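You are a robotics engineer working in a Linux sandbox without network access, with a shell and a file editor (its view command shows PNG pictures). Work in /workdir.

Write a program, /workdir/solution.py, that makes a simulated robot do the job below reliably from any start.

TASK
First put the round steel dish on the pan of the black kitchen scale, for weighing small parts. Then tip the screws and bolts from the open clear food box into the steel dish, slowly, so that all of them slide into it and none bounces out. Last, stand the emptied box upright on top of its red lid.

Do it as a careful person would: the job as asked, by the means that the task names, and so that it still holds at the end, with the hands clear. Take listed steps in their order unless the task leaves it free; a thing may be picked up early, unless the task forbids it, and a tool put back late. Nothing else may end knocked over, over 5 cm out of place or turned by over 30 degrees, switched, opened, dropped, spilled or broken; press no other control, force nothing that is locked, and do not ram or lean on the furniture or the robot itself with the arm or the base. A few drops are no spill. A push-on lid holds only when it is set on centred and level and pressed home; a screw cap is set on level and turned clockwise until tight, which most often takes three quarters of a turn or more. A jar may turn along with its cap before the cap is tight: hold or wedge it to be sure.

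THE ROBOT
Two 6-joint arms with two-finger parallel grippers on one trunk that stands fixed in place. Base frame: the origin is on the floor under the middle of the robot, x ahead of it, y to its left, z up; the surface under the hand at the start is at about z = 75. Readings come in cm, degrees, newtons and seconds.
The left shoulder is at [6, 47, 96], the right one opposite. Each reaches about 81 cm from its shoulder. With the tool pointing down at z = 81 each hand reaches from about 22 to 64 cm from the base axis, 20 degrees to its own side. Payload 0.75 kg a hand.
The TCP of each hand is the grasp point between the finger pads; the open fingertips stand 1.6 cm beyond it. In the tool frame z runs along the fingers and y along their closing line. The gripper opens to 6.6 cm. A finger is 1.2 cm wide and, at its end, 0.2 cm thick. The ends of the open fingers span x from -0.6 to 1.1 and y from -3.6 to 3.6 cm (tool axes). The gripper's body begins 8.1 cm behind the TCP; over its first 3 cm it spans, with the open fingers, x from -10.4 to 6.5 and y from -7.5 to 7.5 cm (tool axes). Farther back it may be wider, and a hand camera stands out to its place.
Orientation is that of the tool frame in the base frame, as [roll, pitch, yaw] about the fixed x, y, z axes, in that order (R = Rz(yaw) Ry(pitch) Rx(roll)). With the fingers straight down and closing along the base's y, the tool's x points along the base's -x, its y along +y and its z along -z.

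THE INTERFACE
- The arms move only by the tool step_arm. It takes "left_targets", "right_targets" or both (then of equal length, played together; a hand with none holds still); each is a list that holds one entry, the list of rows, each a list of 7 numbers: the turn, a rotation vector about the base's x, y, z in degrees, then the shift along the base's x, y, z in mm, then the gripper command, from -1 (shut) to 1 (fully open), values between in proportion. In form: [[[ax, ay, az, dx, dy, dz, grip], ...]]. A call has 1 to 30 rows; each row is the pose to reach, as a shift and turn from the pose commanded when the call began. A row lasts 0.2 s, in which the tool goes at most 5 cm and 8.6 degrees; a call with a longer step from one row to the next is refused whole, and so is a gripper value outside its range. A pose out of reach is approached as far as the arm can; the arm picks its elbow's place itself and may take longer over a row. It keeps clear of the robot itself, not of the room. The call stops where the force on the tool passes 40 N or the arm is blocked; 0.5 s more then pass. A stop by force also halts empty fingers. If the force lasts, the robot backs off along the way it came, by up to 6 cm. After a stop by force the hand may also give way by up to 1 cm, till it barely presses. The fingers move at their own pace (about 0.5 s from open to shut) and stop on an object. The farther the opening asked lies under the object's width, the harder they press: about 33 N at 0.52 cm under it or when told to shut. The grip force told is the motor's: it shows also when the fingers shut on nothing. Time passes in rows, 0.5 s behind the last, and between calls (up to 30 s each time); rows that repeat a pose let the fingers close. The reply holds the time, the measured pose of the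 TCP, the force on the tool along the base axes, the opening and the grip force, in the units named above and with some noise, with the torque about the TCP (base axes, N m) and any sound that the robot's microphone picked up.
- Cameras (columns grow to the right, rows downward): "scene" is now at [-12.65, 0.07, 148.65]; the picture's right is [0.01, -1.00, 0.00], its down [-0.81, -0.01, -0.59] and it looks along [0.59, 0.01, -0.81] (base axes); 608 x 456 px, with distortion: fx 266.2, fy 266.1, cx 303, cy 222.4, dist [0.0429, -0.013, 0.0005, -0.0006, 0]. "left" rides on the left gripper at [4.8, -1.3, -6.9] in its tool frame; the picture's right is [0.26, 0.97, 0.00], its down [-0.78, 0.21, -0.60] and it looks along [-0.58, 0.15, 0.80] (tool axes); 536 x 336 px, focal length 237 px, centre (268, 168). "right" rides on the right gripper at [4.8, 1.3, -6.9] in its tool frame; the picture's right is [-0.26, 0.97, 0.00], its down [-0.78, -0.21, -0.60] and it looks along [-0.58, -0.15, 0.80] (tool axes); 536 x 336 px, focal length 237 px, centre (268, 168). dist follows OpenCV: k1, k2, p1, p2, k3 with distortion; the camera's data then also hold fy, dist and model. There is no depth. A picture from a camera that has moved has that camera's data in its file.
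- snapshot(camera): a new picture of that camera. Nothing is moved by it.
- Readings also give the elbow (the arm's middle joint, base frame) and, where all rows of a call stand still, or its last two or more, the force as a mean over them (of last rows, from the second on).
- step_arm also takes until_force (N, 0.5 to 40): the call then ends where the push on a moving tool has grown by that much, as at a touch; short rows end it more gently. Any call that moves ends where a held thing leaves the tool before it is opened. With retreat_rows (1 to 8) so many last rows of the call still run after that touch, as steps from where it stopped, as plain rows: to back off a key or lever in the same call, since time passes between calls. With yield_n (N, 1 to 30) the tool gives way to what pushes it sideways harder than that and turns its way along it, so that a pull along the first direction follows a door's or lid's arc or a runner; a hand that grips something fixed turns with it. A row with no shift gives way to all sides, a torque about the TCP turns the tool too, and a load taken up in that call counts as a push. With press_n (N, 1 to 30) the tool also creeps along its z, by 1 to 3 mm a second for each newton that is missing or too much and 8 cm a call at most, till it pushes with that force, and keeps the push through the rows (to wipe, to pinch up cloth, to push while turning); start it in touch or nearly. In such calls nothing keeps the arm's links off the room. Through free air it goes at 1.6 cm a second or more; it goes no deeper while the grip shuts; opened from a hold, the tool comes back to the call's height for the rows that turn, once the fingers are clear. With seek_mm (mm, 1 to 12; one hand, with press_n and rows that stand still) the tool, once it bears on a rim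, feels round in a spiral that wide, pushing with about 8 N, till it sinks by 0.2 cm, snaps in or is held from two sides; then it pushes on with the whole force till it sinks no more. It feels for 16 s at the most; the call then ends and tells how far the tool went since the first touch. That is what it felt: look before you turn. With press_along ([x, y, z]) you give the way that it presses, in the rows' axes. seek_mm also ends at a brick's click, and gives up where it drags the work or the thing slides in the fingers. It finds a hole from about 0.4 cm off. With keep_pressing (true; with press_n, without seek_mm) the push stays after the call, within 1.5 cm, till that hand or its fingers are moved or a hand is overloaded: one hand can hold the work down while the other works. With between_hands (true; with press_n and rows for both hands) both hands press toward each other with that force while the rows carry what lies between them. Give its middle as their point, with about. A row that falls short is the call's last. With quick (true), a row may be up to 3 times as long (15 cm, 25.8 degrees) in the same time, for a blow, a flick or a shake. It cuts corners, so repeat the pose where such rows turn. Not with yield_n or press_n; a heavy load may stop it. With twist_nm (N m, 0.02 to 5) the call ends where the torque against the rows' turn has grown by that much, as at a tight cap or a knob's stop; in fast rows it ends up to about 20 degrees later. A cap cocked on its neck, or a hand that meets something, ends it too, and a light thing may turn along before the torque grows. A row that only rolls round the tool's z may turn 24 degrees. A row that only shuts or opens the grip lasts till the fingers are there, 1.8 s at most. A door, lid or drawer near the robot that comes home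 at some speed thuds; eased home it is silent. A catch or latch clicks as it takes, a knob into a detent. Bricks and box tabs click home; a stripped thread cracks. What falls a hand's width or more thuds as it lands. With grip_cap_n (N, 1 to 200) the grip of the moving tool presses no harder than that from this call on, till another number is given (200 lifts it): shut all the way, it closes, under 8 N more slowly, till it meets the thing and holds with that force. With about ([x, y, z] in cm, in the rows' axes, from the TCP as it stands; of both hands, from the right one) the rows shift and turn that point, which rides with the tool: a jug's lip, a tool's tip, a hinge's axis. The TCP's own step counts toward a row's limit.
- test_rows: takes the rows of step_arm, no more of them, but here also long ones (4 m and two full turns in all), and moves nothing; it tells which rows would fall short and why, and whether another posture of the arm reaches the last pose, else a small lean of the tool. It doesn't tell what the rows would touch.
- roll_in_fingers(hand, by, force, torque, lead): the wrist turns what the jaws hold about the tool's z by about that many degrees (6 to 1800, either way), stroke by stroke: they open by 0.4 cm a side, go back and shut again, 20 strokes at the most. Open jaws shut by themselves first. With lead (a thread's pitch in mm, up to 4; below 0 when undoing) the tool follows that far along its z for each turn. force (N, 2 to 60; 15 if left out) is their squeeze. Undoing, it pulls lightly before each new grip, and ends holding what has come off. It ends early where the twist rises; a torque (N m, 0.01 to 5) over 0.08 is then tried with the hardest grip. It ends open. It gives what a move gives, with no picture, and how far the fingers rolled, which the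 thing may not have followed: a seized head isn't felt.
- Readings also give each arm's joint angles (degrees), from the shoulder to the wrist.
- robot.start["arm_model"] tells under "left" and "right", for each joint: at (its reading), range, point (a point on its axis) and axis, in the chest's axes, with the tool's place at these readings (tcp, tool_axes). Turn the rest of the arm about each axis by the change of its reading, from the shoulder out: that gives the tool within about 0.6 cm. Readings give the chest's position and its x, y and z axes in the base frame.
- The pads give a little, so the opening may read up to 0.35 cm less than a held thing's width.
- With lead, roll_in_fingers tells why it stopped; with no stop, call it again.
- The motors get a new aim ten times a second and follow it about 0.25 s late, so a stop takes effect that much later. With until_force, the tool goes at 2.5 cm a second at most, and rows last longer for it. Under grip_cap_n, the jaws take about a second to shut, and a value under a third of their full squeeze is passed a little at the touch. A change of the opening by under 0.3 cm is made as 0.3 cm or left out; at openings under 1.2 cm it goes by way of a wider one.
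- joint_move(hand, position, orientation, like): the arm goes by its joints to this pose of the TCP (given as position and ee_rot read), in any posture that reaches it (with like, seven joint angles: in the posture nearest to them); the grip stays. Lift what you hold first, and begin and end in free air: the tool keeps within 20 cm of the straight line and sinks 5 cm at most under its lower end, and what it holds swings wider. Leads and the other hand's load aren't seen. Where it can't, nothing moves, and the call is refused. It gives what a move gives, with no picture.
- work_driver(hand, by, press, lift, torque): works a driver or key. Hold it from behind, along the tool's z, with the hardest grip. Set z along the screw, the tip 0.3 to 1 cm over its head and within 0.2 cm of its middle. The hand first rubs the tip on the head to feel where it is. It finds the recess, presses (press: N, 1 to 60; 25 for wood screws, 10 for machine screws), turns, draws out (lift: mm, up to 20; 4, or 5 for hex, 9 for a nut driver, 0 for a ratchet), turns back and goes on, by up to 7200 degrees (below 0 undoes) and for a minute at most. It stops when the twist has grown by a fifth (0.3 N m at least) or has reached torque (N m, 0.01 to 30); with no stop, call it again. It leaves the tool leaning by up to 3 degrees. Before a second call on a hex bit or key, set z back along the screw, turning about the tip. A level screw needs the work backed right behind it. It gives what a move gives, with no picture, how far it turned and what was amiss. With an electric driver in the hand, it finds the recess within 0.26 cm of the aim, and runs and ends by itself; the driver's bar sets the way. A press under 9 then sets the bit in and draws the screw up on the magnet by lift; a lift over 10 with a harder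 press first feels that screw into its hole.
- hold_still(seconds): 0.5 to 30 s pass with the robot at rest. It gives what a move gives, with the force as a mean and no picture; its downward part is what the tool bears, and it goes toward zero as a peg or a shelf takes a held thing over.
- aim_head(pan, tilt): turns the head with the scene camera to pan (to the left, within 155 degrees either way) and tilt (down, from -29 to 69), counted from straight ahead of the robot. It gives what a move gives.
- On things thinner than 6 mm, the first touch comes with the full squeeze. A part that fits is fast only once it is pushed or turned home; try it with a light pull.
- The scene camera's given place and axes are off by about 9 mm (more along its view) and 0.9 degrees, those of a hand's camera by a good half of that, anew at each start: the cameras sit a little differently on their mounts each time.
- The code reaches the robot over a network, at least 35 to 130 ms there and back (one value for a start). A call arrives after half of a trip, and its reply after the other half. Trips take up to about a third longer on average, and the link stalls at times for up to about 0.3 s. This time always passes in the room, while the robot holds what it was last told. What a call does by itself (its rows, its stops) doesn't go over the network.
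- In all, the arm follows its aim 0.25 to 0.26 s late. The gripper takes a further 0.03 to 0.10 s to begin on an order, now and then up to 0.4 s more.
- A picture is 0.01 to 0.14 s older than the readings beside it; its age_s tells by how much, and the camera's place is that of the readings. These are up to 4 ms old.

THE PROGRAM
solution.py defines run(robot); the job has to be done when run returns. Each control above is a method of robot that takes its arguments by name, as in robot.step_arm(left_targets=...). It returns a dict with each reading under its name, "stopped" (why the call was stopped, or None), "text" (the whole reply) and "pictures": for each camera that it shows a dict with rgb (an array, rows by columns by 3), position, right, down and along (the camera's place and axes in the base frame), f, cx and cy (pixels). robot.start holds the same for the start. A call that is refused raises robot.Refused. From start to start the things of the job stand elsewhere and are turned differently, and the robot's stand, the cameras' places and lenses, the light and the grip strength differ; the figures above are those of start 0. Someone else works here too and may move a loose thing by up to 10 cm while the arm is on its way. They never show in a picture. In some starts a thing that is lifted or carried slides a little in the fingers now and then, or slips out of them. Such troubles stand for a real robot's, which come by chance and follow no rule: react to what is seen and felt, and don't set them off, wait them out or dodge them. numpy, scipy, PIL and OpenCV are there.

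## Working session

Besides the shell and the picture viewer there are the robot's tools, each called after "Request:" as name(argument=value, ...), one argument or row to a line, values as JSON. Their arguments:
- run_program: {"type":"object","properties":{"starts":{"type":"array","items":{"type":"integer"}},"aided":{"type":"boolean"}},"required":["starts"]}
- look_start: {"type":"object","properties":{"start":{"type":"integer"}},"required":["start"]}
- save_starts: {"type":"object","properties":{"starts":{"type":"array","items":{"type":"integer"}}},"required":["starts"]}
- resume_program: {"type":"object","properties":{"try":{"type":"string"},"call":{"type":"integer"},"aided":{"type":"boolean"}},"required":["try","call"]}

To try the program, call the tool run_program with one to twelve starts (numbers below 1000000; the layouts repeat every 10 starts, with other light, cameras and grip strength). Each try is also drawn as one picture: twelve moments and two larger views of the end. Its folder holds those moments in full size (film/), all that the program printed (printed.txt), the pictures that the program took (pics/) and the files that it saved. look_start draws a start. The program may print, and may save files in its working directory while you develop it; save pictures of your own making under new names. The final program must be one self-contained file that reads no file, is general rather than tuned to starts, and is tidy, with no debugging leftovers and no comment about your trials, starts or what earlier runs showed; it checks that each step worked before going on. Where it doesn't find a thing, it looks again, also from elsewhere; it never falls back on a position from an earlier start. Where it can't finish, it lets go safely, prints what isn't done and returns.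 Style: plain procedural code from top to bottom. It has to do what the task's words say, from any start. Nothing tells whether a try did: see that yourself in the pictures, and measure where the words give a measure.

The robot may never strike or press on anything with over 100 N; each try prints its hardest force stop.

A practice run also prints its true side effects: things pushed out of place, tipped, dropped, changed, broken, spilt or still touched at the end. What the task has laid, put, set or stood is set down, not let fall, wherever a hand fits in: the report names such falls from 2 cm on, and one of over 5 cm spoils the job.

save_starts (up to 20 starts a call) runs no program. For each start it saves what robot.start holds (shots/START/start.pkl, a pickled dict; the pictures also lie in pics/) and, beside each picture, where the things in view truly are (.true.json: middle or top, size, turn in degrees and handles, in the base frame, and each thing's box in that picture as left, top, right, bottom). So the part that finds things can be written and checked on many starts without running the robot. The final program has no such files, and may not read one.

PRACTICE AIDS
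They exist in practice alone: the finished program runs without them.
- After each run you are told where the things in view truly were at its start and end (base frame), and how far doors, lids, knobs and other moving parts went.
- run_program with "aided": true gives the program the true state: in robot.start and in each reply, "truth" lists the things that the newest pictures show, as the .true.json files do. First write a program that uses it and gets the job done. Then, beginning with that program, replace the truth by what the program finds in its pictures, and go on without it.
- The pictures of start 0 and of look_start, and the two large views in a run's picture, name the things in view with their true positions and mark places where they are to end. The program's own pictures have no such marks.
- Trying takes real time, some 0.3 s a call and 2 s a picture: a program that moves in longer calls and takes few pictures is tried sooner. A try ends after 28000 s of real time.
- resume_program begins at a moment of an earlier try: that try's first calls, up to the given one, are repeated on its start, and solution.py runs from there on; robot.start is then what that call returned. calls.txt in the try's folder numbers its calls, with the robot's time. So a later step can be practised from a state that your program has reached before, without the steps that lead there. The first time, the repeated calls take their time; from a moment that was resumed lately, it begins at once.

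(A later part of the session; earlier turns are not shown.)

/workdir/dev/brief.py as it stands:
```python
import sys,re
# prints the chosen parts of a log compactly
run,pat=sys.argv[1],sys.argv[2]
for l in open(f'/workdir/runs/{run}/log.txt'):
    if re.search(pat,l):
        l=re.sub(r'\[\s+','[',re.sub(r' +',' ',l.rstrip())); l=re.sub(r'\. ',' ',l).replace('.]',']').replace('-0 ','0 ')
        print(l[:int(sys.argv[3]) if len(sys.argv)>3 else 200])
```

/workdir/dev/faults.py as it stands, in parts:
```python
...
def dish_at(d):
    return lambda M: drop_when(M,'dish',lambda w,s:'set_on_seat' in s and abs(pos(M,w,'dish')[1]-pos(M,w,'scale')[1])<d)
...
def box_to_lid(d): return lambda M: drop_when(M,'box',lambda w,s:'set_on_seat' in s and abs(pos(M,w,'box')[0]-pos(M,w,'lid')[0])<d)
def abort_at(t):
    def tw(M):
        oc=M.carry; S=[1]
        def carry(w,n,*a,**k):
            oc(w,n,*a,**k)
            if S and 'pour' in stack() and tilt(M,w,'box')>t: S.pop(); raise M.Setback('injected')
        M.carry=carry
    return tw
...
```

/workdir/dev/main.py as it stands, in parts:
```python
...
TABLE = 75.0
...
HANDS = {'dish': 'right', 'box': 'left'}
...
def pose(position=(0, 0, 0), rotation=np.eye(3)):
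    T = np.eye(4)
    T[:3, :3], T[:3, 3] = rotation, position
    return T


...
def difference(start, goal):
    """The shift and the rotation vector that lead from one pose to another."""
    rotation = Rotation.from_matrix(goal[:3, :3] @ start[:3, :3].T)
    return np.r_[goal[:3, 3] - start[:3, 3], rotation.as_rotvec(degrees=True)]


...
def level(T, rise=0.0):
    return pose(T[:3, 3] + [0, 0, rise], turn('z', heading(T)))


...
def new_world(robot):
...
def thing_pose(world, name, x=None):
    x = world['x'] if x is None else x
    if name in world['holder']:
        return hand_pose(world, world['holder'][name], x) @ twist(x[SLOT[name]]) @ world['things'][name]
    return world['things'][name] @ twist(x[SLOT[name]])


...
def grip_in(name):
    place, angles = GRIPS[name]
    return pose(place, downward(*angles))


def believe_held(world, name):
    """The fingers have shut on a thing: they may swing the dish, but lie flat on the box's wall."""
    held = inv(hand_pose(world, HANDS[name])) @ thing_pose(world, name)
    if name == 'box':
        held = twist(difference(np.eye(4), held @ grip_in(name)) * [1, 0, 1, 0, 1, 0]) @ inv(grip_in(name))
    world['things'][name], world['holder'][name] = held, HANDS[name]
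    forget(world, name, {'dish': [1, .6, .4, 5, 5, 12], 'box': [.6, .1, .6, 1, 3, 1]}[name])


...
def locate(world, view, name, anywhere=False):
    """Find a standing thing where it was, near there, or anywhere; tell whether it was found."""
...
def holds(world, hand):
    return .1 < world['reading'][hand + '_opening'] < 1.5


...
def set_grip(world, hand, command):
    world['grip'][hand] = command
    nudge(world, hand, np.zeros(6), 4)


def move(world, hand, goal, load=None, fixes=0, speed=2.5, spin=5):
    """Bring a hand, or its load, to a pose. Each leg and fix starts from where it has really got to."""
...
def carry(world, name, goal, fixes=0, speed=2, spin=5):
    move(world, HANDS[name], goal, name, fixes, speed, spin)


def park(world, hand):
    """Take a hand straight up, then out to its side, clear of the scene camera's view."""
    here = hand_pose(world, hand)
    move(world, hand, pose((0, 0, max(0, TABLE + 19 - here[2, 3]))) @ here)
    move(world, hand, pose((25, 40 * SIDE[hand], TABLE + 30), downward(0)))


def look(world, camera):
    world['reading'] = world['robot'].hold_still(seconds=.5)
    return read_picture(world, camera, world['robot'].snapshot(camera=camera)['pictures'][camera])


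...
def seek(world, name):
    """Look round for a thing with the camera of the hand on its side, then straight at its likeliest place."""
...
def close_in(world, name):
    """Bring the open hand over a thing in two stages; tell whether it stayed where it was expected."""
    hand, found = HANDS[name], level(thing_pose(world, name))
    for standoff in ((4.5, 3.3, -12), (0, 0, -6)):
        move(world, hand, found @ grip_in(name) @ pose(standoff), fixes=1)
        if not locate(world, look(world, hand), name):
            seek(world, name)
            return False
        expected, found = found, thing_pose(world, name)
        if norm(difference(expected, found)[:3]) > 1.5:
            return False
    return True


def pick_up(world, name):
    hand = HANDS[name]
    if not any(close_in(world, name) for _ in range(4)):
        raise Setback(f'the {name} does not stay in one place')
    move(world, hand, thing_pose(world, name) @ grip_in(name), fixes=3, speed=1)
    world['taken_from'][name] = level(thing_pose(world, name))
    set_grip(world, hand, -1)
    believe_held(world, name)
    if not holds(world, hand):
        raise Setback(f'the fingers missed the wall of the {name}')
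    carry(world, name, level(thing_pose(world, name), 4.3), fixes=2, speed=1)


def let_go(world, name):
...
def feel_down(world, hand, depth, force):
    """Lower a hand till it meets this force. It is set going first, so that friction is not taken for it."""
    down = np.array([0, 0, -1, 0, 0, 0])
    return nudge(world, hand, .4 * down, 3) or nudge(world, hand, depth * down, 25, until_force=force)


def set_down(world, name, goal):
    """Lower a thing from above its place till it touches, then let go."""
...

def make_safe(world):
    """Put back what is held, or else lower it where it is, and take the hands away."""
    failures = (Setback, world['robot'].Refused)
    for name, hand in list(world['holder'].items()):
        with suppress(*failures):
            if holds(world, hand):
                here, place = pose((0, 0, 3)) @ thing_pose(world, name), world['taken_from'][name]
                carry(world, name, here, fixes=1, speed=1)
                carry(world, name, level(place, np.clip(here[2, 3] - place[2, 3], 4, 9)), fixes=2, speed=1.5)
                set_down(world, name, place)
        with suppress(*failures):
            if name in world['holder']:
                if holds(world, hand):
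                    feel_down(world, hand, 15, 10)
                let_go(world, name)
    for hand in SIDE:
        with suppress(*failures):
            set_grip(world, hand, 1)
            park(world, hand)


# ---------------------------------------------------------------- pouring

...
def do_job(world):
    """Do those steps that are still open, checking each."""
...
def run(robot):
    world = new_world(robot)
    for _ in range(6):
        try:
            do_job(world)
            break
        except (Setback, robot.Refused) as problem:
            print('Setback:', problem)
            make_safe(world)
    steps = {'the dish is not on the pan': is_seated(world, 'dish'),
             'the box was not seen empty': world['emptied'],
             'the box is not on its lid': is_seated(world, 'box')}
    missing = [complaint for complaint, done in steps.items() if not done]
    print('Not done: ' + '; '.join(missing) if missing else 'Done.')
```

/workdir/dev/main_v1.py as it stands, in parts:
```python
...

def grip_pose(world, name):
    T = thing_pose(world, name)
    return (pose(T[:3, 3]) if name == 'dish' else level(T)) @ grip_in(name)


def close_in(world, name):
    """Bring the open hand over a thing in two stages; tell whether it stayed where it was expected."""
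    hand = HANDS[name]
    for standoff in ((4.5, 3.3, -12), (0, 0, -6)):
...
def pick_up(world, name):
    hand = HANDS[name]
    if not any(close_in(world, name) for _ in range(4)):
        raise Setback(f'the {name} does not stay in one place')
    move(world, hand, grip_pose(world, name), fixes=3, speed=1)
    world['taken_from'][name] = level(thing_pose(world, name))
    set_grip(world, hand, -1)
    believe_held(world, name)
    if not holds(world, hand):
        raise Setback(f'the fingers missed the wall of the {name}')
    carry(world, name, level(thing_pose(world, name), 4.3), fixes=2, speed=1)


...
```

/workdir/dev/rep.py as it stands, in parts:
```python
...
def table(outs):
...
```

```bash
cd /workdir; cp dev/main.py dev/main_v2.py; python3 - <<'E'
p='dev/main.py'; s=open(p).read()
def rep(a,b):
    global s
    assert s.count(a)==1,a
    s=s.replace(a,b)
rep('''def believe_held(world, name):''','''def grip_pose(world, name):
    """Where the hand takes a standing thing. If that leans, the hand does not, and keeps off the table."""
    T, grip = thing_pose(world, name), grip_in(name)
    x, y, z = (T @ grip)[:3, 3]
    return pose((x, y, max(z, TABLE + grip[2, 3])), (level(T) @ grip)[:3, :3])


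def believe_held(world, name):''')
rep('''    hand, found = HANDS[name], level(thing_pose(world, name))
    for standoff in ((4.5, 3.3, -12), (0, 0, -6)):
        move(world, hand, found @ grip_in(name) @ pose(standoff), fixes=1)
        if not locate(world, look(world, hand), name):
            seek(world, name)
            return False
        expected, found = found, thing_pose(world, name)
        if norm(difference(expected, found)[:3]) > 1.5:
            return False
''','''    hand = HANDS[name]
    for standoff in ((4.5, 3.3, -12), (0, 0, -6)):
        expected = grip_pose(world, name)
        move(world, hand, expected @ pose(standoff), fixes=1)
        if not locate(world, look(world, hand), name):
            seek(world, name)
            return False
        if norm(difference(expected, grip_pose(world, name))[:3]) > 1.5:
            return False
''')
rep('''    move(world, hand, thing_pose(world, name) @ grip_in(name), fixes=3, speed=1)
''','''    move(world, hand, grip_pose(world, name), fixes=3, speed=1)
''')
rep('''    for name, hand in list(world['holder'].items()):
        with suppress(*failures):
            if holds(world, hand):
''','''    for name, hand in list(world['holder'].items()):
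        with suppress(*failures):
            park(world, 'left' if hand == 'right' else 'right')
            if holds(world, hand):
''')
rep('''    for _ in range(6):
        try:
            do_job(world)
            break
''','''    for attempt in range(6):
        if attempt in (2, 4):
            # After repeated setbacks the beliefs themselves are in doubt, so all is measured anew.
            world = dict(new_world(robot), reading=world['reading'], emptied=world['emptied'])
        try:
            do_job(world)
            break
''')
open(p,'w').write(s)
E
diff dev/main_v1.py dev/main.py | head -220; awk 'length>112{print FILENAME": "FNR": "length}' dev/main.py
```

```text
188,193c188,190
<     """The height at which a thing stands at these places, and whether it stands flat there."""
<     if name not in SEATS:
<         return np.full(len(places), TABLE), np.full(len(places), name == 'scale')
<     base, offset = SEATS[name]
<     gap = outside(world, base, places)
<     return TABLE + offset[2] * (gap < 0), (gap > 7) | ((gap < -2) & (base == 'scale'))
---
>     """The height at which a thing stands at these places: on the table, or on what it belongs on."""
>     base, offset = SEATS.get(name, (None, (0, 0, 0)))
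>     return TABLE + offset[2] * (outside(world, base, places) < 0)
196,198c193,203
< def believe_standing(world, name, T, spread):
<     """Start afresh from the belief that a thing stands within about `spread` of this pose."""
<     (height,), (flat,) = footing(world, name, T[None, :2, 3])
---
> def believe_standing(world, name, T, spread, fallen=False):
>     """Start afresh from the belief that a thing stands within about `spread` of this pose.
> 
>     The lid does not lie quite flat, and a fallen thing may lean on the edge of the lid or the scale.
>     """
>     place = T[None, :2, 3]
>     height = footing(world, name, place)[0]
>     lean = 3 if name == 'lid' or (name == 'box' and height > TABLE) else .1
>     if fallen and any(-3 < outside(world, base, place)[0] < 8 for base in ('scale', 'lid')):
>         height, lean = TABLE + 1, 10
>     yaw, yaw_spread = (0, 0) if name == 'dish' else (heading(T), 3 * spread)
200,202c205,206
<     world['things'][name] = level(T, height - T[2, 3])
<     upright = [.02, .1, .1] if flat else [.3, 3, 3]
<     forget(world, name, [spread, spread, *upright, 0 if name == 'dish' else 3 * spread])
---
>     world['things'][name] = pose((*place[0], height), turn('z', yaw))
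>     forget(world, name, [spread, spread, .1 * lean, lean, lean, yaw_spread])
209a214,220
> def grip_pose(world, name):
>     """Where the hand takes a standing thing. If that leans, the hand does not, and keeps off the table."""
>     T, grip = thing_pose(world, name), grip_in(name)
>     x, y, z = (T @ grip)[:3, 3]
>     return pose((x, y, max(z, TABLE + grip[2, 3])), (level(T) @ grip)[:3, :3])
> 
> 
305c316
<     """Note in the view where a thing can show, and the edges that may be its own, blurred to three widths."""
---
>     """Note in the view where a thing can show, where its colour is, and the edges blurred to three widths."""
315,316c326,327
<     tint = {'scale': view['brightness'] < .5, 'lid': view['red']}.get(name, free)
<     edges = np.float32(view['edges'] * (free & grow(tint, 7)))
---
>     tint = grow({'scale': view['brightness'] < .5, 'lid': view['red']}.get(name, np.ones_like(free)), 3)
>     edges = np.float32(view['edges'] * (free & grow(tint, 5)))
322c333
<     view[name] = dict(free=free, maps=maps)
---
>     view[name] = dict(free=free, tint=tint, maps=maps)
326c337
<     """How much edge lies along a shape's outline at each pose, and how much of the outline shows."""
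---
>     """For each pose: how much edge lies on the outline with the thing's colour inside, and how much shows."""
328a340
>     inside = pixels(view, places - 5 * np.stack([np.cos(angle), np.sin(angle)], -1))
331c343
<     edge = view[name]['maps'][sharpness][(direction, *index)]
---
>     edge = view[name]['maps'][sharpness][(direction, *index)] * view[name]['tint'][inside]
425c437
<     ahead, across = np.arange(18, 68, step), np.arange(*SHAPES[name]['span'], step)
---
>     ahead, across = np.arange(22, 68, step), np.arange(*SHAPES[name]['span'], step)
430c442
<     grid[:, 2] = footing(world, name, grid[:, :2])[0]
---
>     grid[:, 2] = footing(world, name, grid[:, :2])
444c456,458
<     starts = [None, thing_pose(world, name)] if name in world['things'] else []
---
>     starts = [(thing_pose(world, name), spread) for spread in (0, 4) if name in world['things']]
>     if anywhere:
>         starts += [(start, 2) for start in sweep(world, view, name)]
446c460
<     for start in starts + (sweep(world, view, name) if anywhere else []):
---
>     for start, spread in starts:
448,449c462,463
<         if start is not None:
<             believe_standing(trial, name, start, 4)
---
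>         if spread:
>             believe_standing(trial, name, start, spread)
451c465
<         if start is not None:
---
>         if spread:
453,454c467,469
<         fit = quality(trial, view, name, x)
<         results.append((fit * (1.5 if start is None else 1), fit, trial, x))
---
>         edge, _ = support(view, name, seen_pose(trial, view, name, x), 2, 120)
>         doubt = 1.3 if spread else 1
>         results.append((edge / doubt, quality(trial, view, name, x) / doubt, trial, x))
573c588
<     """Look for a thing from above, with the camera of the hand on its side."""
---
>     """Look round for a thing with the camera of the hand on its side, then straight at its likeliest place."""
575c590
<     side = SIDE[hand]
---
>     stance = (-25 * SIDE[hand], 15, 0), 38
578c593,595
<         view = look_at(world, hand, np.array([x, y * side, TABLE]), (-25 * side, 15, 0), 38)
---
>         view = look_at(world, hand, np.array([x, y * SIDE[hand], TABLE]), *stance)
>         single_out(world, view, name)
>         view = look_at(world, hand, sweep(world, view, name)[0][:3, 3], *stance)
612,616d628
< def grip_pose(world, name):
<     T = thing_pose(world, name)
<     return (pose(T[:3, 3]) if name == 'dish' else level(T)) @ grip_in(name)
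< 
< 
646c658,659
<     believe_standing(world, name, thing_pose(world, name), 1)
---
>     fallen = not holds(world, hand)
>     believe_standing(world, name, thing_pose(world, name), 2 if fallen else 1, fallen)
692a706
>             park(world, 'left' if hand == 'right' else 'right')
788c802,805
<     for _ in range(6):
---
>     for attempt in range(6):
>         if attempt in (2, 4):
>             # After repeated setbacks the beliefs themselves are in doubt, so all is measured anew.
>             world = dict(new_world(robot), reading=world['reading'], emptied=world['emptied'])
```

```bash
cd /workdir; python3 - <<'E'
p='dev/main.py'; s=open(p).read()
a=s.index('def make_safe'); b=s.index('# ---------------------------------------------------------------- pouring')
s=s[:a]+'''def make_safe(world):
    """Take the hands away, the empty one first. What is held is put back, or else lowered where it is."""
    failures = (Setback, world['robot'].Refused)
    for name in sorted(HANDS, key=lambda name: name in world['holder']):
        hand = HANDS[name]
        with suppress(*failures):
            if name in world['holder'] and holds(world, hand):
                here, place = pose((0, 0, 3)) @ thing_pose(world, name), world['taken_from'][name]
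                carry(world, name, here, fixes=1, speed=1)
                carry(world, name, level(place, np.clip(here[2, 3] - place[2, 3], 4, 9)), fixes=2, speed=1.5)
                set_down(world, name, place)
        with suppress(*failures):
            if name in world['holder']:
                if holds(world, hand):
                    feel_down(world, hand, 15, 10)
                let_go(world, name)
        with suppress(*failures):
            set_grip(world, hand, 1)
            park(world, hand)


'''+s[b:]
open(p,'w').write(s)
E
cat > dev/plan.json <<'E'
{"61":"dish_at(11)","64":"box_to_lid(7)","65":"box_to_lid(3)","68":"blind","62":"abort_at(100)","66":"dish_at(8)"}
E
python3 -c "import ast;ast.parse(open('/workdir/dev/main.py').read())"
```

```text
(no output)
```

Request:
run_program(
  starts=[61,64,65,68,62,66],
  aided=true,
)

```text
start 61: the program ran to its end; ended at 451 s after 291 calls; force stops 0; side effects: none; picture: runs/017_start61/film.png
truly, at the start (base frame, cm): steel parts dish middle [33.8, -27.7, 77.1], turned 20.0 degrees; kitchen scale pan top [41.8, -1.0, 76.8], turned -90.0 degrees; food box middle [38.0, 18.0, 78.0], turned 0.0 degrees; steel bolt middle [38.3, 19.2, 75.6], turned -90.0 degrees; brass bolt middle [35.2, 19.2, 75.6], turned -90.0 degrees; nylon wing screw middle [41.0, 18.0, 75.7], turned -90.0 degrees; nylon wing screw middle [32.6, 17.1, 75.7], turned -90.0 degrees; lid middle [57.0, 19.9, 76.3], turned -90.0 degrees; kitchen scale middle [40.0, -1.0, 75.9], turned -90.0 degrees; kitchen scale tare button middle [31.4, -6.5, 76.9], slid to -0.0 (shut 0.0, open 0.2); pliers middle [55.8, -21.7, 75.8], turned -118.0 degrees
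truly, at the end (base frame, cm): steel parts dish middle [40.8, -0.9, 78.9], turned 27.0 degrees; kitchen scale pan top [41.8, -0.9, 76.8], turned -90.0 degrees; food box middle [57.0, 19.8, 80.1], turned -91.0 degrees; steel bolt middle [41.1, 2.8, 78.4], turned 73.0 degrees; brass bolt middle [45.8, 1.3, 78.4], turned 2.0 degrees; nylon wing screw middle [43.8, -4.7, 78.5], turned -67.0 degrees; nylon wing screw middle [41.7, 2.2, 78.8], turned 171.0 degrees; lid middle [57.0, 19.9, 76.3], turned -90.0 degrees; foam repair panel middle [55.0, -43.5, 75.8], turned -76.0 degrees; kitchen scale tare button middle [31.4, -6.4, 76.9], slid to -0.0 (shut 0.0, open 0.2)
truly, parts that move: kitchen scale tare button slides from 0 (shut) to 2 (open) mm: -0 at the start, -0 to -0 on the way, -0 at the end; servo tester knob turns from -120 (shut) to 120 (open) degrees: -120 at the start, -120 to -120 on the way, -120 at the end; servo tester power button slides from 0 (shut) to 2 (open) mm: -0 at the start, -0 to -0 on the way, -0 at the end; servo arm turns from -60 (shut) to 60 (open) degrees: -60 at the start, -60 to -60 on the way, -60 at the end; compartment box lid turns from 0 (shut) to 181 (open) degrees: 181 at the start, 181 to 181 on the way, 181 at the end
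scenario dish_at(11)
FAULT drop dish [39.5 -9.5 79.3]
Setback: the held thing left the tool (injected)
Setback: stopped in row 1 (right hand): the held thing left the tool; the commanded pose is now the measured one
Done.

start 64: the program ran to its end; ended at 801 s after 471 calls; force stops 0; side effects: food box tipped; picture: runs/017_start64/film.png
truly, at the start (base frame, cm): steel parts dish middle [37.8, -21.3, 77.1], turned -121.0 degrees; kitchen scale pan top [41.8, -1.0, 76.8], turned -90.0 degrees; food box middle [38.0, 18.0, 78.0], turned 0.0 degrees; steel bolt middle [38.3, 19.2, 75.6], turned -90.0 degrees; brass bolt middle [35.2, 19.2, 75.6], turned -90.0 degrees; nylon wing screw middle [41.0, 18.0, 75.7], turned -90.0 degrees; nylon wing screw middle [32.6, 17.1, 75.7], turned -90.0 degrees; lid middle [57.0, 19.9, 76.3], turned -90.0 degrees; kitchen scale tare button middle [31.4, -6.5, 76.9], slid to -0.0 (shut 0.0, open 0.2); kitchen scale middle [40.0, -1.0, 75.9], turned -90.0 degrees; pliers middle [55.8, -21.7, 75.8], turned -118.0 degrees; foam repair panel middle [55.0, -43.5, 75.8], turned -76.0 degrees
truly, at the end (base frame, cm): steel parts dish middle [41.4, -1.1, 78.9], turned -121.0 degrees; kitchen scale pan top [41.8, -1.0, 76.8], turned -90.0 degrees; food box middle [37.9, 16.4, 79.1], turned -15.0 degrees; steel bolt middle [43.3, 0.9, 78.5], turned -150.0 degrees; brass bolt middle [43.7, 3.7, 78.5], turned 101.0 degrees; nylon wing screw middle [44.7, 2.1, 78.5], turned 5.0 degrees; nylon wing screw middle [41.3, 3.5, 78.5], turned 29.0 degrees; lid middle [56.9, 20.0, 76.3], turned -89.0 degrees; foam repair panel middle [55.0, -43.5, 75.8], turned -76.0 degrees; kitchen scale tare button middle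 [31.4, -6.5, 76.9], slid to -0.0 (shut 0.0, open 0.2)
truly, parts that move: kitchen scale tare button slides from 0 (shut) to 2 (open) mm: -0 at the start, -0 to -0 on the way, -0 at the end; servo tester knob turns from -120 (shut) to 120 (open) degrees: -120 at the start, -120 to -120 on the way, -120 at the end; servo tester power button slides from 0 (shut) to 2 (open) mm: -0 at the start, -0 to -0 on the way, -0 at the end; servo arm turns from -60 (shut) to 60 (open) degrees: -60 at the start, -60 to -60 on the way, -60 at the end; compartment box lid turns from 0 (shut) to 181 (open) degrees: 181 at the start, 181 to 181 on the way, 181 at the end; right box catch turns from 0 (shut) to 80 (open) degrees: 80 at the start, 80 to 80 on the way, 80 at the end
scenario box_to_lid(7)
FAULT drop box [51.1 20.3 79.7]
Setback: the held thing left the tool (injected)
Setback: the box does not stay in one place
Setback: the fingers missed the wall of the box
Setback: the fingers missed the wall of the box
Done.

start 65: the program ran to its end; ended at 382 s after 237 calls; force stops 0; side effects: none; picture: runs/017_start65/film.png
truly, at the start (base frame, cm): steel parts dish middle [32.2, -20.5, 77.1], turned -62.0 degrees; kitchen scale pan top [36.8, 4.0, 76.8], turned -90.0 degrees; food box middle [33.0, 23.0, 78.0], turned 0.0 degrees; steel bolt middle [33.3, 24.2, 75.6], turned -90.0 degrees; brass bolt middle [30.2, 24.2, 75.6], turned -90.0 degrees; nylon wing screw middle [36.0, 23.0, 75.7], turned -90.0 degrees; nylon wing screw middle [27.6, 22.1, 75.7], turned -90.0 degrees; lid middle [52.0, 24.9, 76.3], turned -90.0 degrees; kitchen scale tare button middle [26.4, -1.5, 76.9], slid to -0.0 (shut 0.0, open 0.2); pliers middle [50.8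, -16.7, 75.8], turned -118.0 degrees; kitchen scale middle [35.0, 4.0, 75.9], turned -90.0 degrees; foam repair panel middle [50.0, -38.5, 75.8], turned -76.0 degrees; servo tester knob middle [68.1, -14.1, 78.6], turned to -120.0 degrees (shut -120.0, open 120.0)
truly, at the end (base frame, cm): steel parts dish middle [36.8, 3.8, 78.9], turned -52.0 degrees; kitchen scale pan top [36.8, 4.0, 76.8], turned -90.0 degrees; food box middle [52.0, 25.1, 80.2], turned -91.0 degrees; lid middle [52.3, 24.9, 76.3], turned -90.0 degrees; foam repair panel middle [50.0, -38.5, 75.8], turned -76.0 degrees
truly, parts that move: kitchen scale tare button slides from 0 (shut) to 2 (open) mm: -0 at the start, -0 to -0 on the way, -0 at the end; servo tester knob turns from -120 (shut) to 120 (open) degrees: -120 at the start, -120 to -120 on the way, -120 at the end; servo tester power button slides from 0 (shut) to 2 (open) mm: -0 at the start, -0 to -0 on the way, -0 at the end; servo arm turns from -60 (shut) to 60 (open) degrees: -60 at the start, -60 to -60 on the way, -60 at the end; compartment box lid turns from 0 (shut) to 181 (open) degrees: 181 at the start, 181 to 181 on the way, 181 at the end
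scenario box_to_lid(3)
FAULT drop box [52.1 24.9 79.6]
Setback: the held thing left the tool (injected)
Done.

start 68: the program ran to its end; ended at 934 s after 553 calls; force stops 0; side effects: none; picture: runs/017_start68/film.png
truly, at the start (base frame, cm): steel parts dish middle [29.0, -30.3, 77.1], turned -134.0 degrees; kitchen scale pan top [36.8, 4.0, 76.8], turned -90.0 degrees; food box middle [33.0, 23.0, 78.0], turned 0.0 degrees; steel bolt middle [33.3, 24.2, 75.6], turned -90.0 degrees; brass bolt middle [30.2, 24.2, 75.6], turned -90.0 degrees; nylon wing screw middle [36.0, 23.0, 75.7], turned -90.0 degrees; nylon wing screw middle [27.6, 22.1, 75.7], turned -90.0 degrees; lid middle [52.0, 24.9, 76.3], turned -90.0 degrees; kitchen scale tare button middle [26.4, -1.5, 76.9], slid to -0.0 (shut 0.0, open 0.2); kitchen scale middle [35.0, 4.0, 75.9], turned -90.0 degrees; pliers middle [50.8, -16.7, 75.8], turned -118.0 degrees
truly, at the end (base frame, cm): steel parts dish middle [36.4, 4.0, 78.9], turned -129.0 degrees; kitchen scale pan top [36.8, 4.0, 76.8], turned -90.0 degrees; food box middle [51.9, 24.6, 80.0], turned -90.0 degrees; lid middle [51.9, 24.9, 76.3], turned -90.0 degrees; foam repair panel middle [50.0, -38.5, 75.8], turned -76.0 degrees
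truly, parts that move: kitchen scale tare button slides from 0 (shut) to 2 (open) mm: -0 at the start, -0 to -0 on the way, -0 at the end; right box catch turns from 0 (shut) to 80 (open) degrees: 80 at the start, 80 to 80 on the way, 80 at the end; servo tester knob turns from -120 (shut) to 120 (open) degrees: -120 at the start, -120 to -120 on the way, -120 at the end; servo tester power button slides from 0 (shut) to 2 (open) mm: -0 at the start, -0 to -0 on the way, -0 at the end; servo arm turns from -60 (shut) to 60 (open) degrees: -60 at the start, -60 to -60 on the way, -60 at the end; compartment box lid turns from 0 (shut) to 181 (open) degrees: 181 at the start, 181 to 181 on the way, 181 at the end
scenario blind
FAULT blind ('survey', 'scale')
FAULT blind ('survey', 'lid')
FAULT blind ('survey', 'dish')
FAULT blind ('survey', 'box')
Setback: the right camera does not show the things where they should be
FAULT blind ('close_in', 'dish')
FAULT blind ('close_in', 'box')
Setback: the dish is not where it was
FAULT blind ('set_on_seat', 'lid')
Setback: the lid is not where it was
Setback: the box does not stay in one place
Done.

start 62: the program ran to its end; ended at 404 s after 248 calls; force stops 0; side effects: none; picture: runs/017_start62/film.png
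truly, at the start (base frame, cm): steel parts dish middle [35.2, -29.0, 77.1], turned 86.0 degrees; kitchen scale pan top [36.8, 4.0, 76.8], turned -90.0 degrees; food box middle [33.0, 23.0, 78.0], turned 0.0 degrees; steel bolt middle [33.3, 24.2, 75.6], turned -90.0 degrees; brass bolt middle [30.2, 24.2, 75.6], turned -90.0 degrees; nylon wing screw middle [36.0, 23.0, 75.7], turned -90.0 degrees; nylon wing screw middle [27.6, 22.1, 75.7], turned -90.0 degrees; lid middle [52.0, 24.9, 76.3], turned -90.0 degrees; kitchen scale middle [35.0, 4.0, 75.9], turned -90.0 degrees; kitchen scale tare button middle [26.4, -1.5, 76.9], slid to -0.0 (shut 0.0, open 0.2); pliers middle [50.8, -16.7, 75.8], turned -118.0 degrees; foam repair panel middle [50.0, -38.5, 75.8], turned -76.0 degrees; servo tester knob middle [68.1, -14.1, 78.6], turned to -120.0 degrees (shut -120.0, open 120.0)
truly, at the end (base frame, cm): steel parts dish middle [36.7, 4.0, 78.9], turned 78.0 degrees; kitchen scale pan top [36.8, 4.0, 76.8], turned -90.0 degrees; food box middle [52.3, 24.8, 80.1], turned -91.0 degrees; lid middle [52.0, 24.9, 76.3], turned -90.0 degrees; foam repair panel middle [50.0, -38.5, 75.8], turned -76.0 degrees
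truly, parts that move: kitchen scale tare button slides from 0 (shut) to 2 (open) mm: -0 at the start, -0 to -0 on the way, -0 at the end; servo tester knob turns from -120 (shut) to 120 (open) degrees: -120 at the start, -120 to -120 on the way, -120 at the end; servo tester power button slides from 0 (shut) to 2 (open) mm: -0 at the start, -0 to -0 on the way, -0 at the end; servo arm turns from -60 (shut) to 60 (open) degrees: -60 at the start, -60 to -60 on the way, -60 at the end; charger mode button slides from 0 (shut) to 2 (open) mm: -0 at the start, -0 to -0 on the way, -0 at the end; compartment box lid turns from 0 (shut) to 181 (open) degrees: 181 at the start, 181 to 181 on the way, 181 at the end
scenario abort_at(100)
Setback: injected
Done.

start 66: the program ran to its end; ended at 353 s after 227 calls; force stops 0; side effects: none; picture: runs/017_start66/film.png
truly, at the start (base frame, cm): steel parts dish middle [33.6, -28.5, 77.1], turned 33.0 degrees; kitchen scale pan top [41.8, -1.0, 76.8], turned -90.0 degrees; food box middle [38.0, 18.0, 78.0], turned 0.0 degrees; steel bolt middle [38.3, 19.2, 75.6], turned -90.0 degrees; brass bolt middle [35.2, 19.2, 75.6], turned -90.0 degrees; nylon wing screw middle [41.0, 18.0, 75.7], turned -90.0 degrees; nylon wing screw middle [32.6, 17.1, 75.7], turned -90.0 degrees; lid middle [57.0, 19.9, 76.3], turned -90.0 degrees; kitchen scale tare button middle [31.4, -6.5, 76.9], slid to -0.0 (shut 0.0, open 0.2); kitchen scale middle [40.0, -1.0, 75.9], turned -90.0 degrees; pliers middle [55.8, -21.7, 75.8], turned -118.0 degrees; foam repair panel middle [55.0, -43.5, 75.8], turned -76.0 degrees
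truly, at the end (base frame, cm): steel parts dish middle [40.9, -0.9, 78.9], turned 38.0 degrees; kitchen scale pan top [41.8, -1.0, 76.8], turned -90.0 degrees; food box middle [57.0, 19.7, 80.0], turned -90.0 degrees; steel bolt middle [42.2, 3.0, 78.5], turned 168.0 degrees; brass bolt middle [43.6, 4.7, 79.2], turned 86.0 degrees; nylon wing screw middle [44.1, 1.7, 78.5], turned -27.0 degrees; nylon wing screw middle [39.6, 3.7, 78.5], turned 153.0 degrees; lid middle [57.0, 20.0, 76.3], turned -90.0 degrees; foam repair panel middle [55.0, -43.5, 75.8], turned -76.0 degrees; kitchen scale tare button middle [31.4, -6.5, 76.9], slid to -0.0 (shut 0.0, open 0.2)
truly, parts that move: kitchen scale tare button slides from 0 (shut) to 2 (open) mm: -0 at the start, -0 to -0 on the way, -0 at the end; servo tester knob turns from -120 (shut) to 120 (open) degrees: -120 at the start, -120 to -120 on the way, -120 at the end; servo tester power button slides from 0 (shut) to 2 (open) mm: -0 at the start, -0 to -0 on the way, -0 at the end; servo arm turns from -60 (shut) to 60 (open) degrees: -60 at the start, -60 to -60 on the way, -60 at the end; compartment box lid turns from 0 (shut) to 181 (open) degrees: 181 at the start, 181 to 181 on the way, 181 at the end
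scenario dish_at(8)
FAULT drop dish [41.7 -6.7 79.1]
Setback: the held thing left the tool (injected)
Done.
```

```bash
cd /workdir; python3 dev/brief.py 017_start64 '.' 250 | grep -v screws | awk '/make_safe/{f=1} f' | grep -E 'LOOK|locate|observe|pick_up.*n4|stopped|out of reach' | head -90
```

```text
 c173 l make_safe [0 0 -4 0 0 0] n25 -> [35.8 12.6 81.3] F[-1 1 1] o0.96 box [38.7 16.5 80 ] h-1 t3 ERR [0.6 -0.8 0.7] true t27 low 74.6 stopped in row 10 (left hand): the force on the tool changed by as much as was asked; the commanded pose now lies
 c175 l make_safe [0 0 -4 0 0 0] n25 -> [35.7 12.7 78.3] F[-1 2 -2] o0.0 box [38.5 16.6 77 ] h-1 t3 ERR [0.5 0.5 -2.1] true t81 low 74.1 stopped in row 15 (left hand): the held thing left the tool; the commanded pose is now the measured one
#24 call 187 t312.8 LOOK scene survey
 locate True s52 s53 s53 s53 s19 | scale [40.7 -0.8 75.9] h1 t0
 locate True l67 l68 l68 l68 l68 | lid [57.5 20.3 76.3] h-90 t3 ERR [0.6 0.3 0 ] true t3 low 75.0
 locate True d49 d48 d50 d21 d20 | dish [41.7 -1.1 78.9] h0 t0 ERR [0.3 0 0 ] true t0 low 76.8
 locate True b19 b20 b19 b18 b20 | box [37.6 16.2 78 ] h-11 t0 ERR [-0.3 -0.2 -1.1] true t81 low 74.1
#25 call 191 t323.0 LOOK left pick_up/close_in
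 locate False b10 b15 | box [37.6 16.2 78 ] h-11 t0 ERR [-0.3 -0.2 -1.1] true t81 low 74.1
#26 call 198 t333.8 LOOK left pick_up/close_in/seek/look_at
#27 call 201 t339.9 LOOK left pick_up/close_in/seek/look_at
 locate True b17 b17 b23 b17 b23 | box [51.1 19.9 78.1] h-93 t0 ERR [13.2 3.5 -1 ] true t81 low 74.1
#28 call 210 t356.4 LOOK left pick_up/close_in
 locate False b1 b14 | box [51.1 19.9 78.1] h-93 t0 ERR [13.2 3.5 -1 ] true t81 low 74.1
 c211 l pick_up [0 0 5 0 0 0] n4 -> [49.5 31.6 94.1] F[0 0 -9] o6.59
#29 call 218 t369.4 LOOK left pick_up/close_in/seek/look_at
#30 call 221 t375.5 LOOK left pick_up/close_in/seek/look_at
 locate True b22 b22 b22 b14 b19 | box [51.2 19.9 78.1] h-93 t0 ERR [13.3 3.5 -1 ] true t81 low 74.1
#31 call 230 t391.9 LOOK left pick_up/close_in
 locate False b1 b13 | box [51.2 19.9 78.1] h-93 t0 ERR [13.3 3.5 -1 ] true t81 low 74.1
 c231 l pick_up [0 0 5 0 0 0] n4 -> [49.6 31.7 94 ] F[0 0 -8] o6.59
#32 call 238 t405.1 LOOK left pick_up/close_in/seek/look_at
#33 call 241 t411.1 LOOK left pick_up/close_in/seek/look_at
 locate True b24 b24 b23 b14 b18 | box [51.2 19.9 78.1] h-93 t0 ERR [13.3 3.5 -1 ] true t81 low 74.1
#34 call 250 t427.8 LOOK left pick_up/close_in
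 locate False b1 b15 | box [51.2 19.9 78.1] h-93 t0 ERR [13.3 3.5 -1 ] true t81 low 74.1
#35 call 258 t440.8 LOOK left pick_up/close_in/seek/look_at
#36 call 261 t446.9 LOOK left pick_up/close_in/seek/look_at
 locate True b24 b23 b23 b19 b22 | box [51.2 19.9 78.1] h-93 t0 ERR [13.3 3.5 -1 ] true t81 low 74.1
#37 call 271 t463.5 LOOK scene survey
 locate True s52 s52 s23 | scale [40.9 -1.1 75.9] h0 t0
 locate True l68 l68 l67 | lid [57 19.2 76.4] h-91 t3 ERR [0.1 -0.8 0.1] true t3 low 75.0
 locate True d52 d19 d20 | dish [40.8 -1.6 78.9] h0 t0 ERR [-0.6 -0.5 0 ] true t0 low 76.8
 locate False b21 b19 b17 | box ?
#38 call 275 t471.8 LOOK left survey/seek/look_at
#39 call 278 t477.5 LOOK left survey/seek/look_at
 locate True b37 b33 b24 | box [58.6 17.7 80 ] h-90 t1 ERR [20.7 1.3 0.9] true t81 low 74.1
#40 call 285 t491.3 LOOK left calibrate/look_at
 observe ['lid', 'dish'] s11 l31 d27 b16 | scale [41.8 -3 75.9] h-1 t0 ERR [1.8 -2 0 ] true t0 low 75.0 | lid [58.4 17.7 76.2] h-92 t2 ERR [1.5 -2.3 -0.1] true t3 low 75.0 | dish [42.6 -3.2 78.9] h0 t0 ERR [1.2 -2.1 0 ] true t0 low 76.8 | box [55.8 1
#41 call 290 t499.8 LOOK left calibrate/look_at
 observe ['box'] s8 l17 d18 b39 | scale [42 -2.9 75.9] h-1 t0 ERR [2 -1.9 0 ] true t0 low 75.0 | lid [58.6 17.8 76.2] h-92 t2 ERR [1.7 -2.2 -0.1] true t3 low 75.0 | dish [42.8 -3.1 78.9] h0 t0 ERR [1.4 -2 0 ] true t0 low 76.8 | box [56.5 17.1 79.5] h
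#42 call 296 t509.7 LOOK left calibrate/look_at
 observe ['lid', 'dish', 'box'] s16 l38 d27 b20 | scale [41.7 -1.7 75.9] h0 t0 ERR [1.7 -0.7 0 ] true t0 low 75.0 | lid [58.2 19.4 76.2] h-89 t3 ERR [1.3 -0.6 -0.1] true t3 low 75.0 | dish [42.5 -1.9 78.9] h0 t0 ERR [1.1 -0.8 0 ] true t0 low 76.8 | b
#43 call 301 t517.7 LOOK left calibrate/look_at
 observe ['lid', 'box'] s13 l36 d20 b20 | scale [41.9 -1.9 75.9] h0 t0 ERR [1.9 -0.9 0 ] true t0 low 75.0 | lid [58.4 19 76.4] h-88 t4 ERR [1.5 -1 0.1] true t3 low 75.0 | dish [42.7 -2.1 78.9] h0 t0 ERR [1.3 -1 0 ] true t0 low 76.8 | box [55.5 18.4 7
#44 call 309 t531.6 LOOK right calibrate/look_at
 observe ['lid', 'dish'] s23 l55 d44 b14 | scale [42 -1.8 75.9] h0 t0 ERR [2 -0.8 0 ] true t0 low 75.0 | lid [58.4 19.2 76.3] h-88 t4 ERR [1.5 -0.8 0 ] true t3 low 75.0 | dish [42.8 -2 78.9] h0 t0 ERR [1.4 -0.9 0 ] true t0 low 76.8 | box [55.5 18.5 7
#45 call 314 t540.3 LOOK right calibrate/look_at
 observe ['lid', 'dish'] s24 l49 d48 b10 | scale [41.9 -1.9 75.9] h0 t0 ERR [1.9 -0.9 0 ] true t0 low 75.0 | lid [58.3 19 76.3] h-88 t3 ERR [1.4 -1 0 ] true t3 low 75.0 | dish [42.7 -2 78.9] h0 t0 ERR [1.3 -0.9 0 ] true t0 low 76.8 | box [55.4 18.4 7
#46 call 318 t546.1 LOOK right calibrate/look_at
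 observe ['scale', 'dish'] s26 l14 d60 b0 | scale [41.8 -1.9 75.9] h0 t0 ERR [1.8 -0.9 0 ] true t0 low 75.0 | lid [58.3 19 76.3] h-89 t3 ERR [1.4 -1 0 ] true t3 low 75.0 | dish [42.6 -2 78.9] h0 t0 ERR [1.2 -0.9 0 ] true t0 low 76.8 | box [55.4 18.4 
#47 call 327 t561.4 LOOK left pick_up/close_in
 locate True b13 b32 | box [56.4 21.9 79.6] h-84 t9 ERR [18.5 5.5 0.5] true t81 low 74.1
#48 call 330 t564.7 LOOK left pick_up/close_in
 locate True b29 b31 | box [56.4 22 79.4] h-84 t9 ERR [18.5 5.6 0.3] true t81 low 74.1
#49 call 334 t569.5 LOOK left pick_up/close_in
 locate True b21 b22 | box [56.4 22.1 79.4] h-84 t9 ERR [18.5 5.7 0.3] true t81 low 74.1
 c336 l pick_up [0 0 0 0 0 0] n4 -> [52.3 23.8 81.6] F[-9 3 5] o0.0
#50 call 350 t595.8 LOOK scene survey
 locate True s54 s54 s53 s52 s21 | scale [41.8 -1.8 75.9] h0 t0
 locate True l68 l68 l68 l68 l68 | lid [58.3 19 76.3] h-89 t3 ERR [1.4 -1 0 ] true t3 low 75.0
 locate True d49 d52 d51 d19 d20 | dish [42.6 -2 78.9] h0 t0 ERR [1.2 -0.9 0 ] true t0 low 76.8
 locate False b16 b21 b20 b19 b19 | box [56.5 22.6 80.1] h-82 t0 ERR [18.6 6.2 1 ] true t81 low 74.1
#51 call 353 t604.9 LOOK left survey/seek/look_at
#52 call 357 t613.4 LOOK left survey/seek/look_at
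 locate True b35 b31 b36 b16 b29 | box [56.2 18.7 79.5] h-89 t6 ERR [18.3 2.3 0.4] true t81 low 74.1
#53 call 366 t631.9 LOOK left pick_up/close_in
 locate True b19 b24 | box [56.4 18.9 79.2] h-91 t3 ERR [18.5 2.5 0.1] true t81 low 74.1
#54 call 369 t635.9 LOOK left pick_up/close_in
 locate False b16 b25 | box [56.4 18.9 79.2] h-91 t3 ERR [18.5 2.5 0.1] true t81 low 74.1
#55 call 378 t650.6 LOOK left pick_up/close_in/seek/look_at
#56 call 382 t657.9 LOOK left pick_up/close_in/seek/look_at
 locate True b35 b40 b40 b39 b36 | box [56.4 18.8 78.9] h-91 t3 ERR [18.5 2.4 -0.2] true t81 low 74.1
#57 call 391 t675.6 LOOK left pick_up/close_in
 locate True b26 b34 | box [56.5 18.8 78.9] h-91 t3 ERR [18.6 2.4 -0.2] true t81 low 74.1
#58 call 395 t680.8 LOOK left pick_up/close_in
 locate True b19 b25 | box [56.4 18.9 78.8] h-91 t3 ERR [18.5 2.5 -0.3] true t81 low 74.1
 c397 l pick_up [0 0 0 0 0 0] n4 -> [52.6 21.2 80.9] F[-11 5 5] o0.0
#59 call 412 t708.2 LOOK scene survey
 locate True s53 s51 s24 | scale [40.8 -1.1 75.9] h0 t0
 locate True l68 l68 l68 | lid [57 19.3 76.4] h-90 t3 ERR [0.1 -0.7 0.1] true t3 low 75.0
 locate True d51 d20 d19 | dish [40.8 -1.6 78.9] h0 t0 ERR [-0.6 -0.5 0 ] true t0 low 76.8
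 locate False b19 b19 b17 | box ?
#60 call 416 t717.1 LOOK left survey/seek/look_at
#61 call 419 t723.4 LOOK left survey/seek/look_at
 locate True b22 b32 b24 | box [59 17 79.9] h-95 t3 ERR [21.1 0.6 0.8] true t81 low 74.1
#62 call 426 t738.3 LOOK left calibrate/look_at
 observe ['lid', 'box'] s8 l30 d11 b18 | scale [41.1 -4.1 75.9] h-1 t0 ERR [1.1 -3.1 0 ] true t0 low 75.0 | lid [57.2 16.5 76.5] h-92 t0 ERR [0.3 -3.5 0.2] true t3 low 75.0 | dish [42 -4.3 78.9] h0 t0 ERR [0.6 -3.2 0 ] true t0 low 76.8 | box [56.7 16
#63 call 431 t747.0 LOOK left calibrate/look_at
 observe ['box'] s0 l-2 d16 b33 | scale [41.6 -4 75.9] h-1 t0 ERR [1.6 -3 0 ] true t0 low 75.0 | lid [57.7 16.6 76.6] h-92 t0 ERR [0.8 -3.4 0.3] true t3 low 75.0 | dish [42.4 -4.1 78.9] h0 t0 ERR [1 -3 -0] true t0 low 76.8 | box [57.4 16.4 79.6] h-93
```

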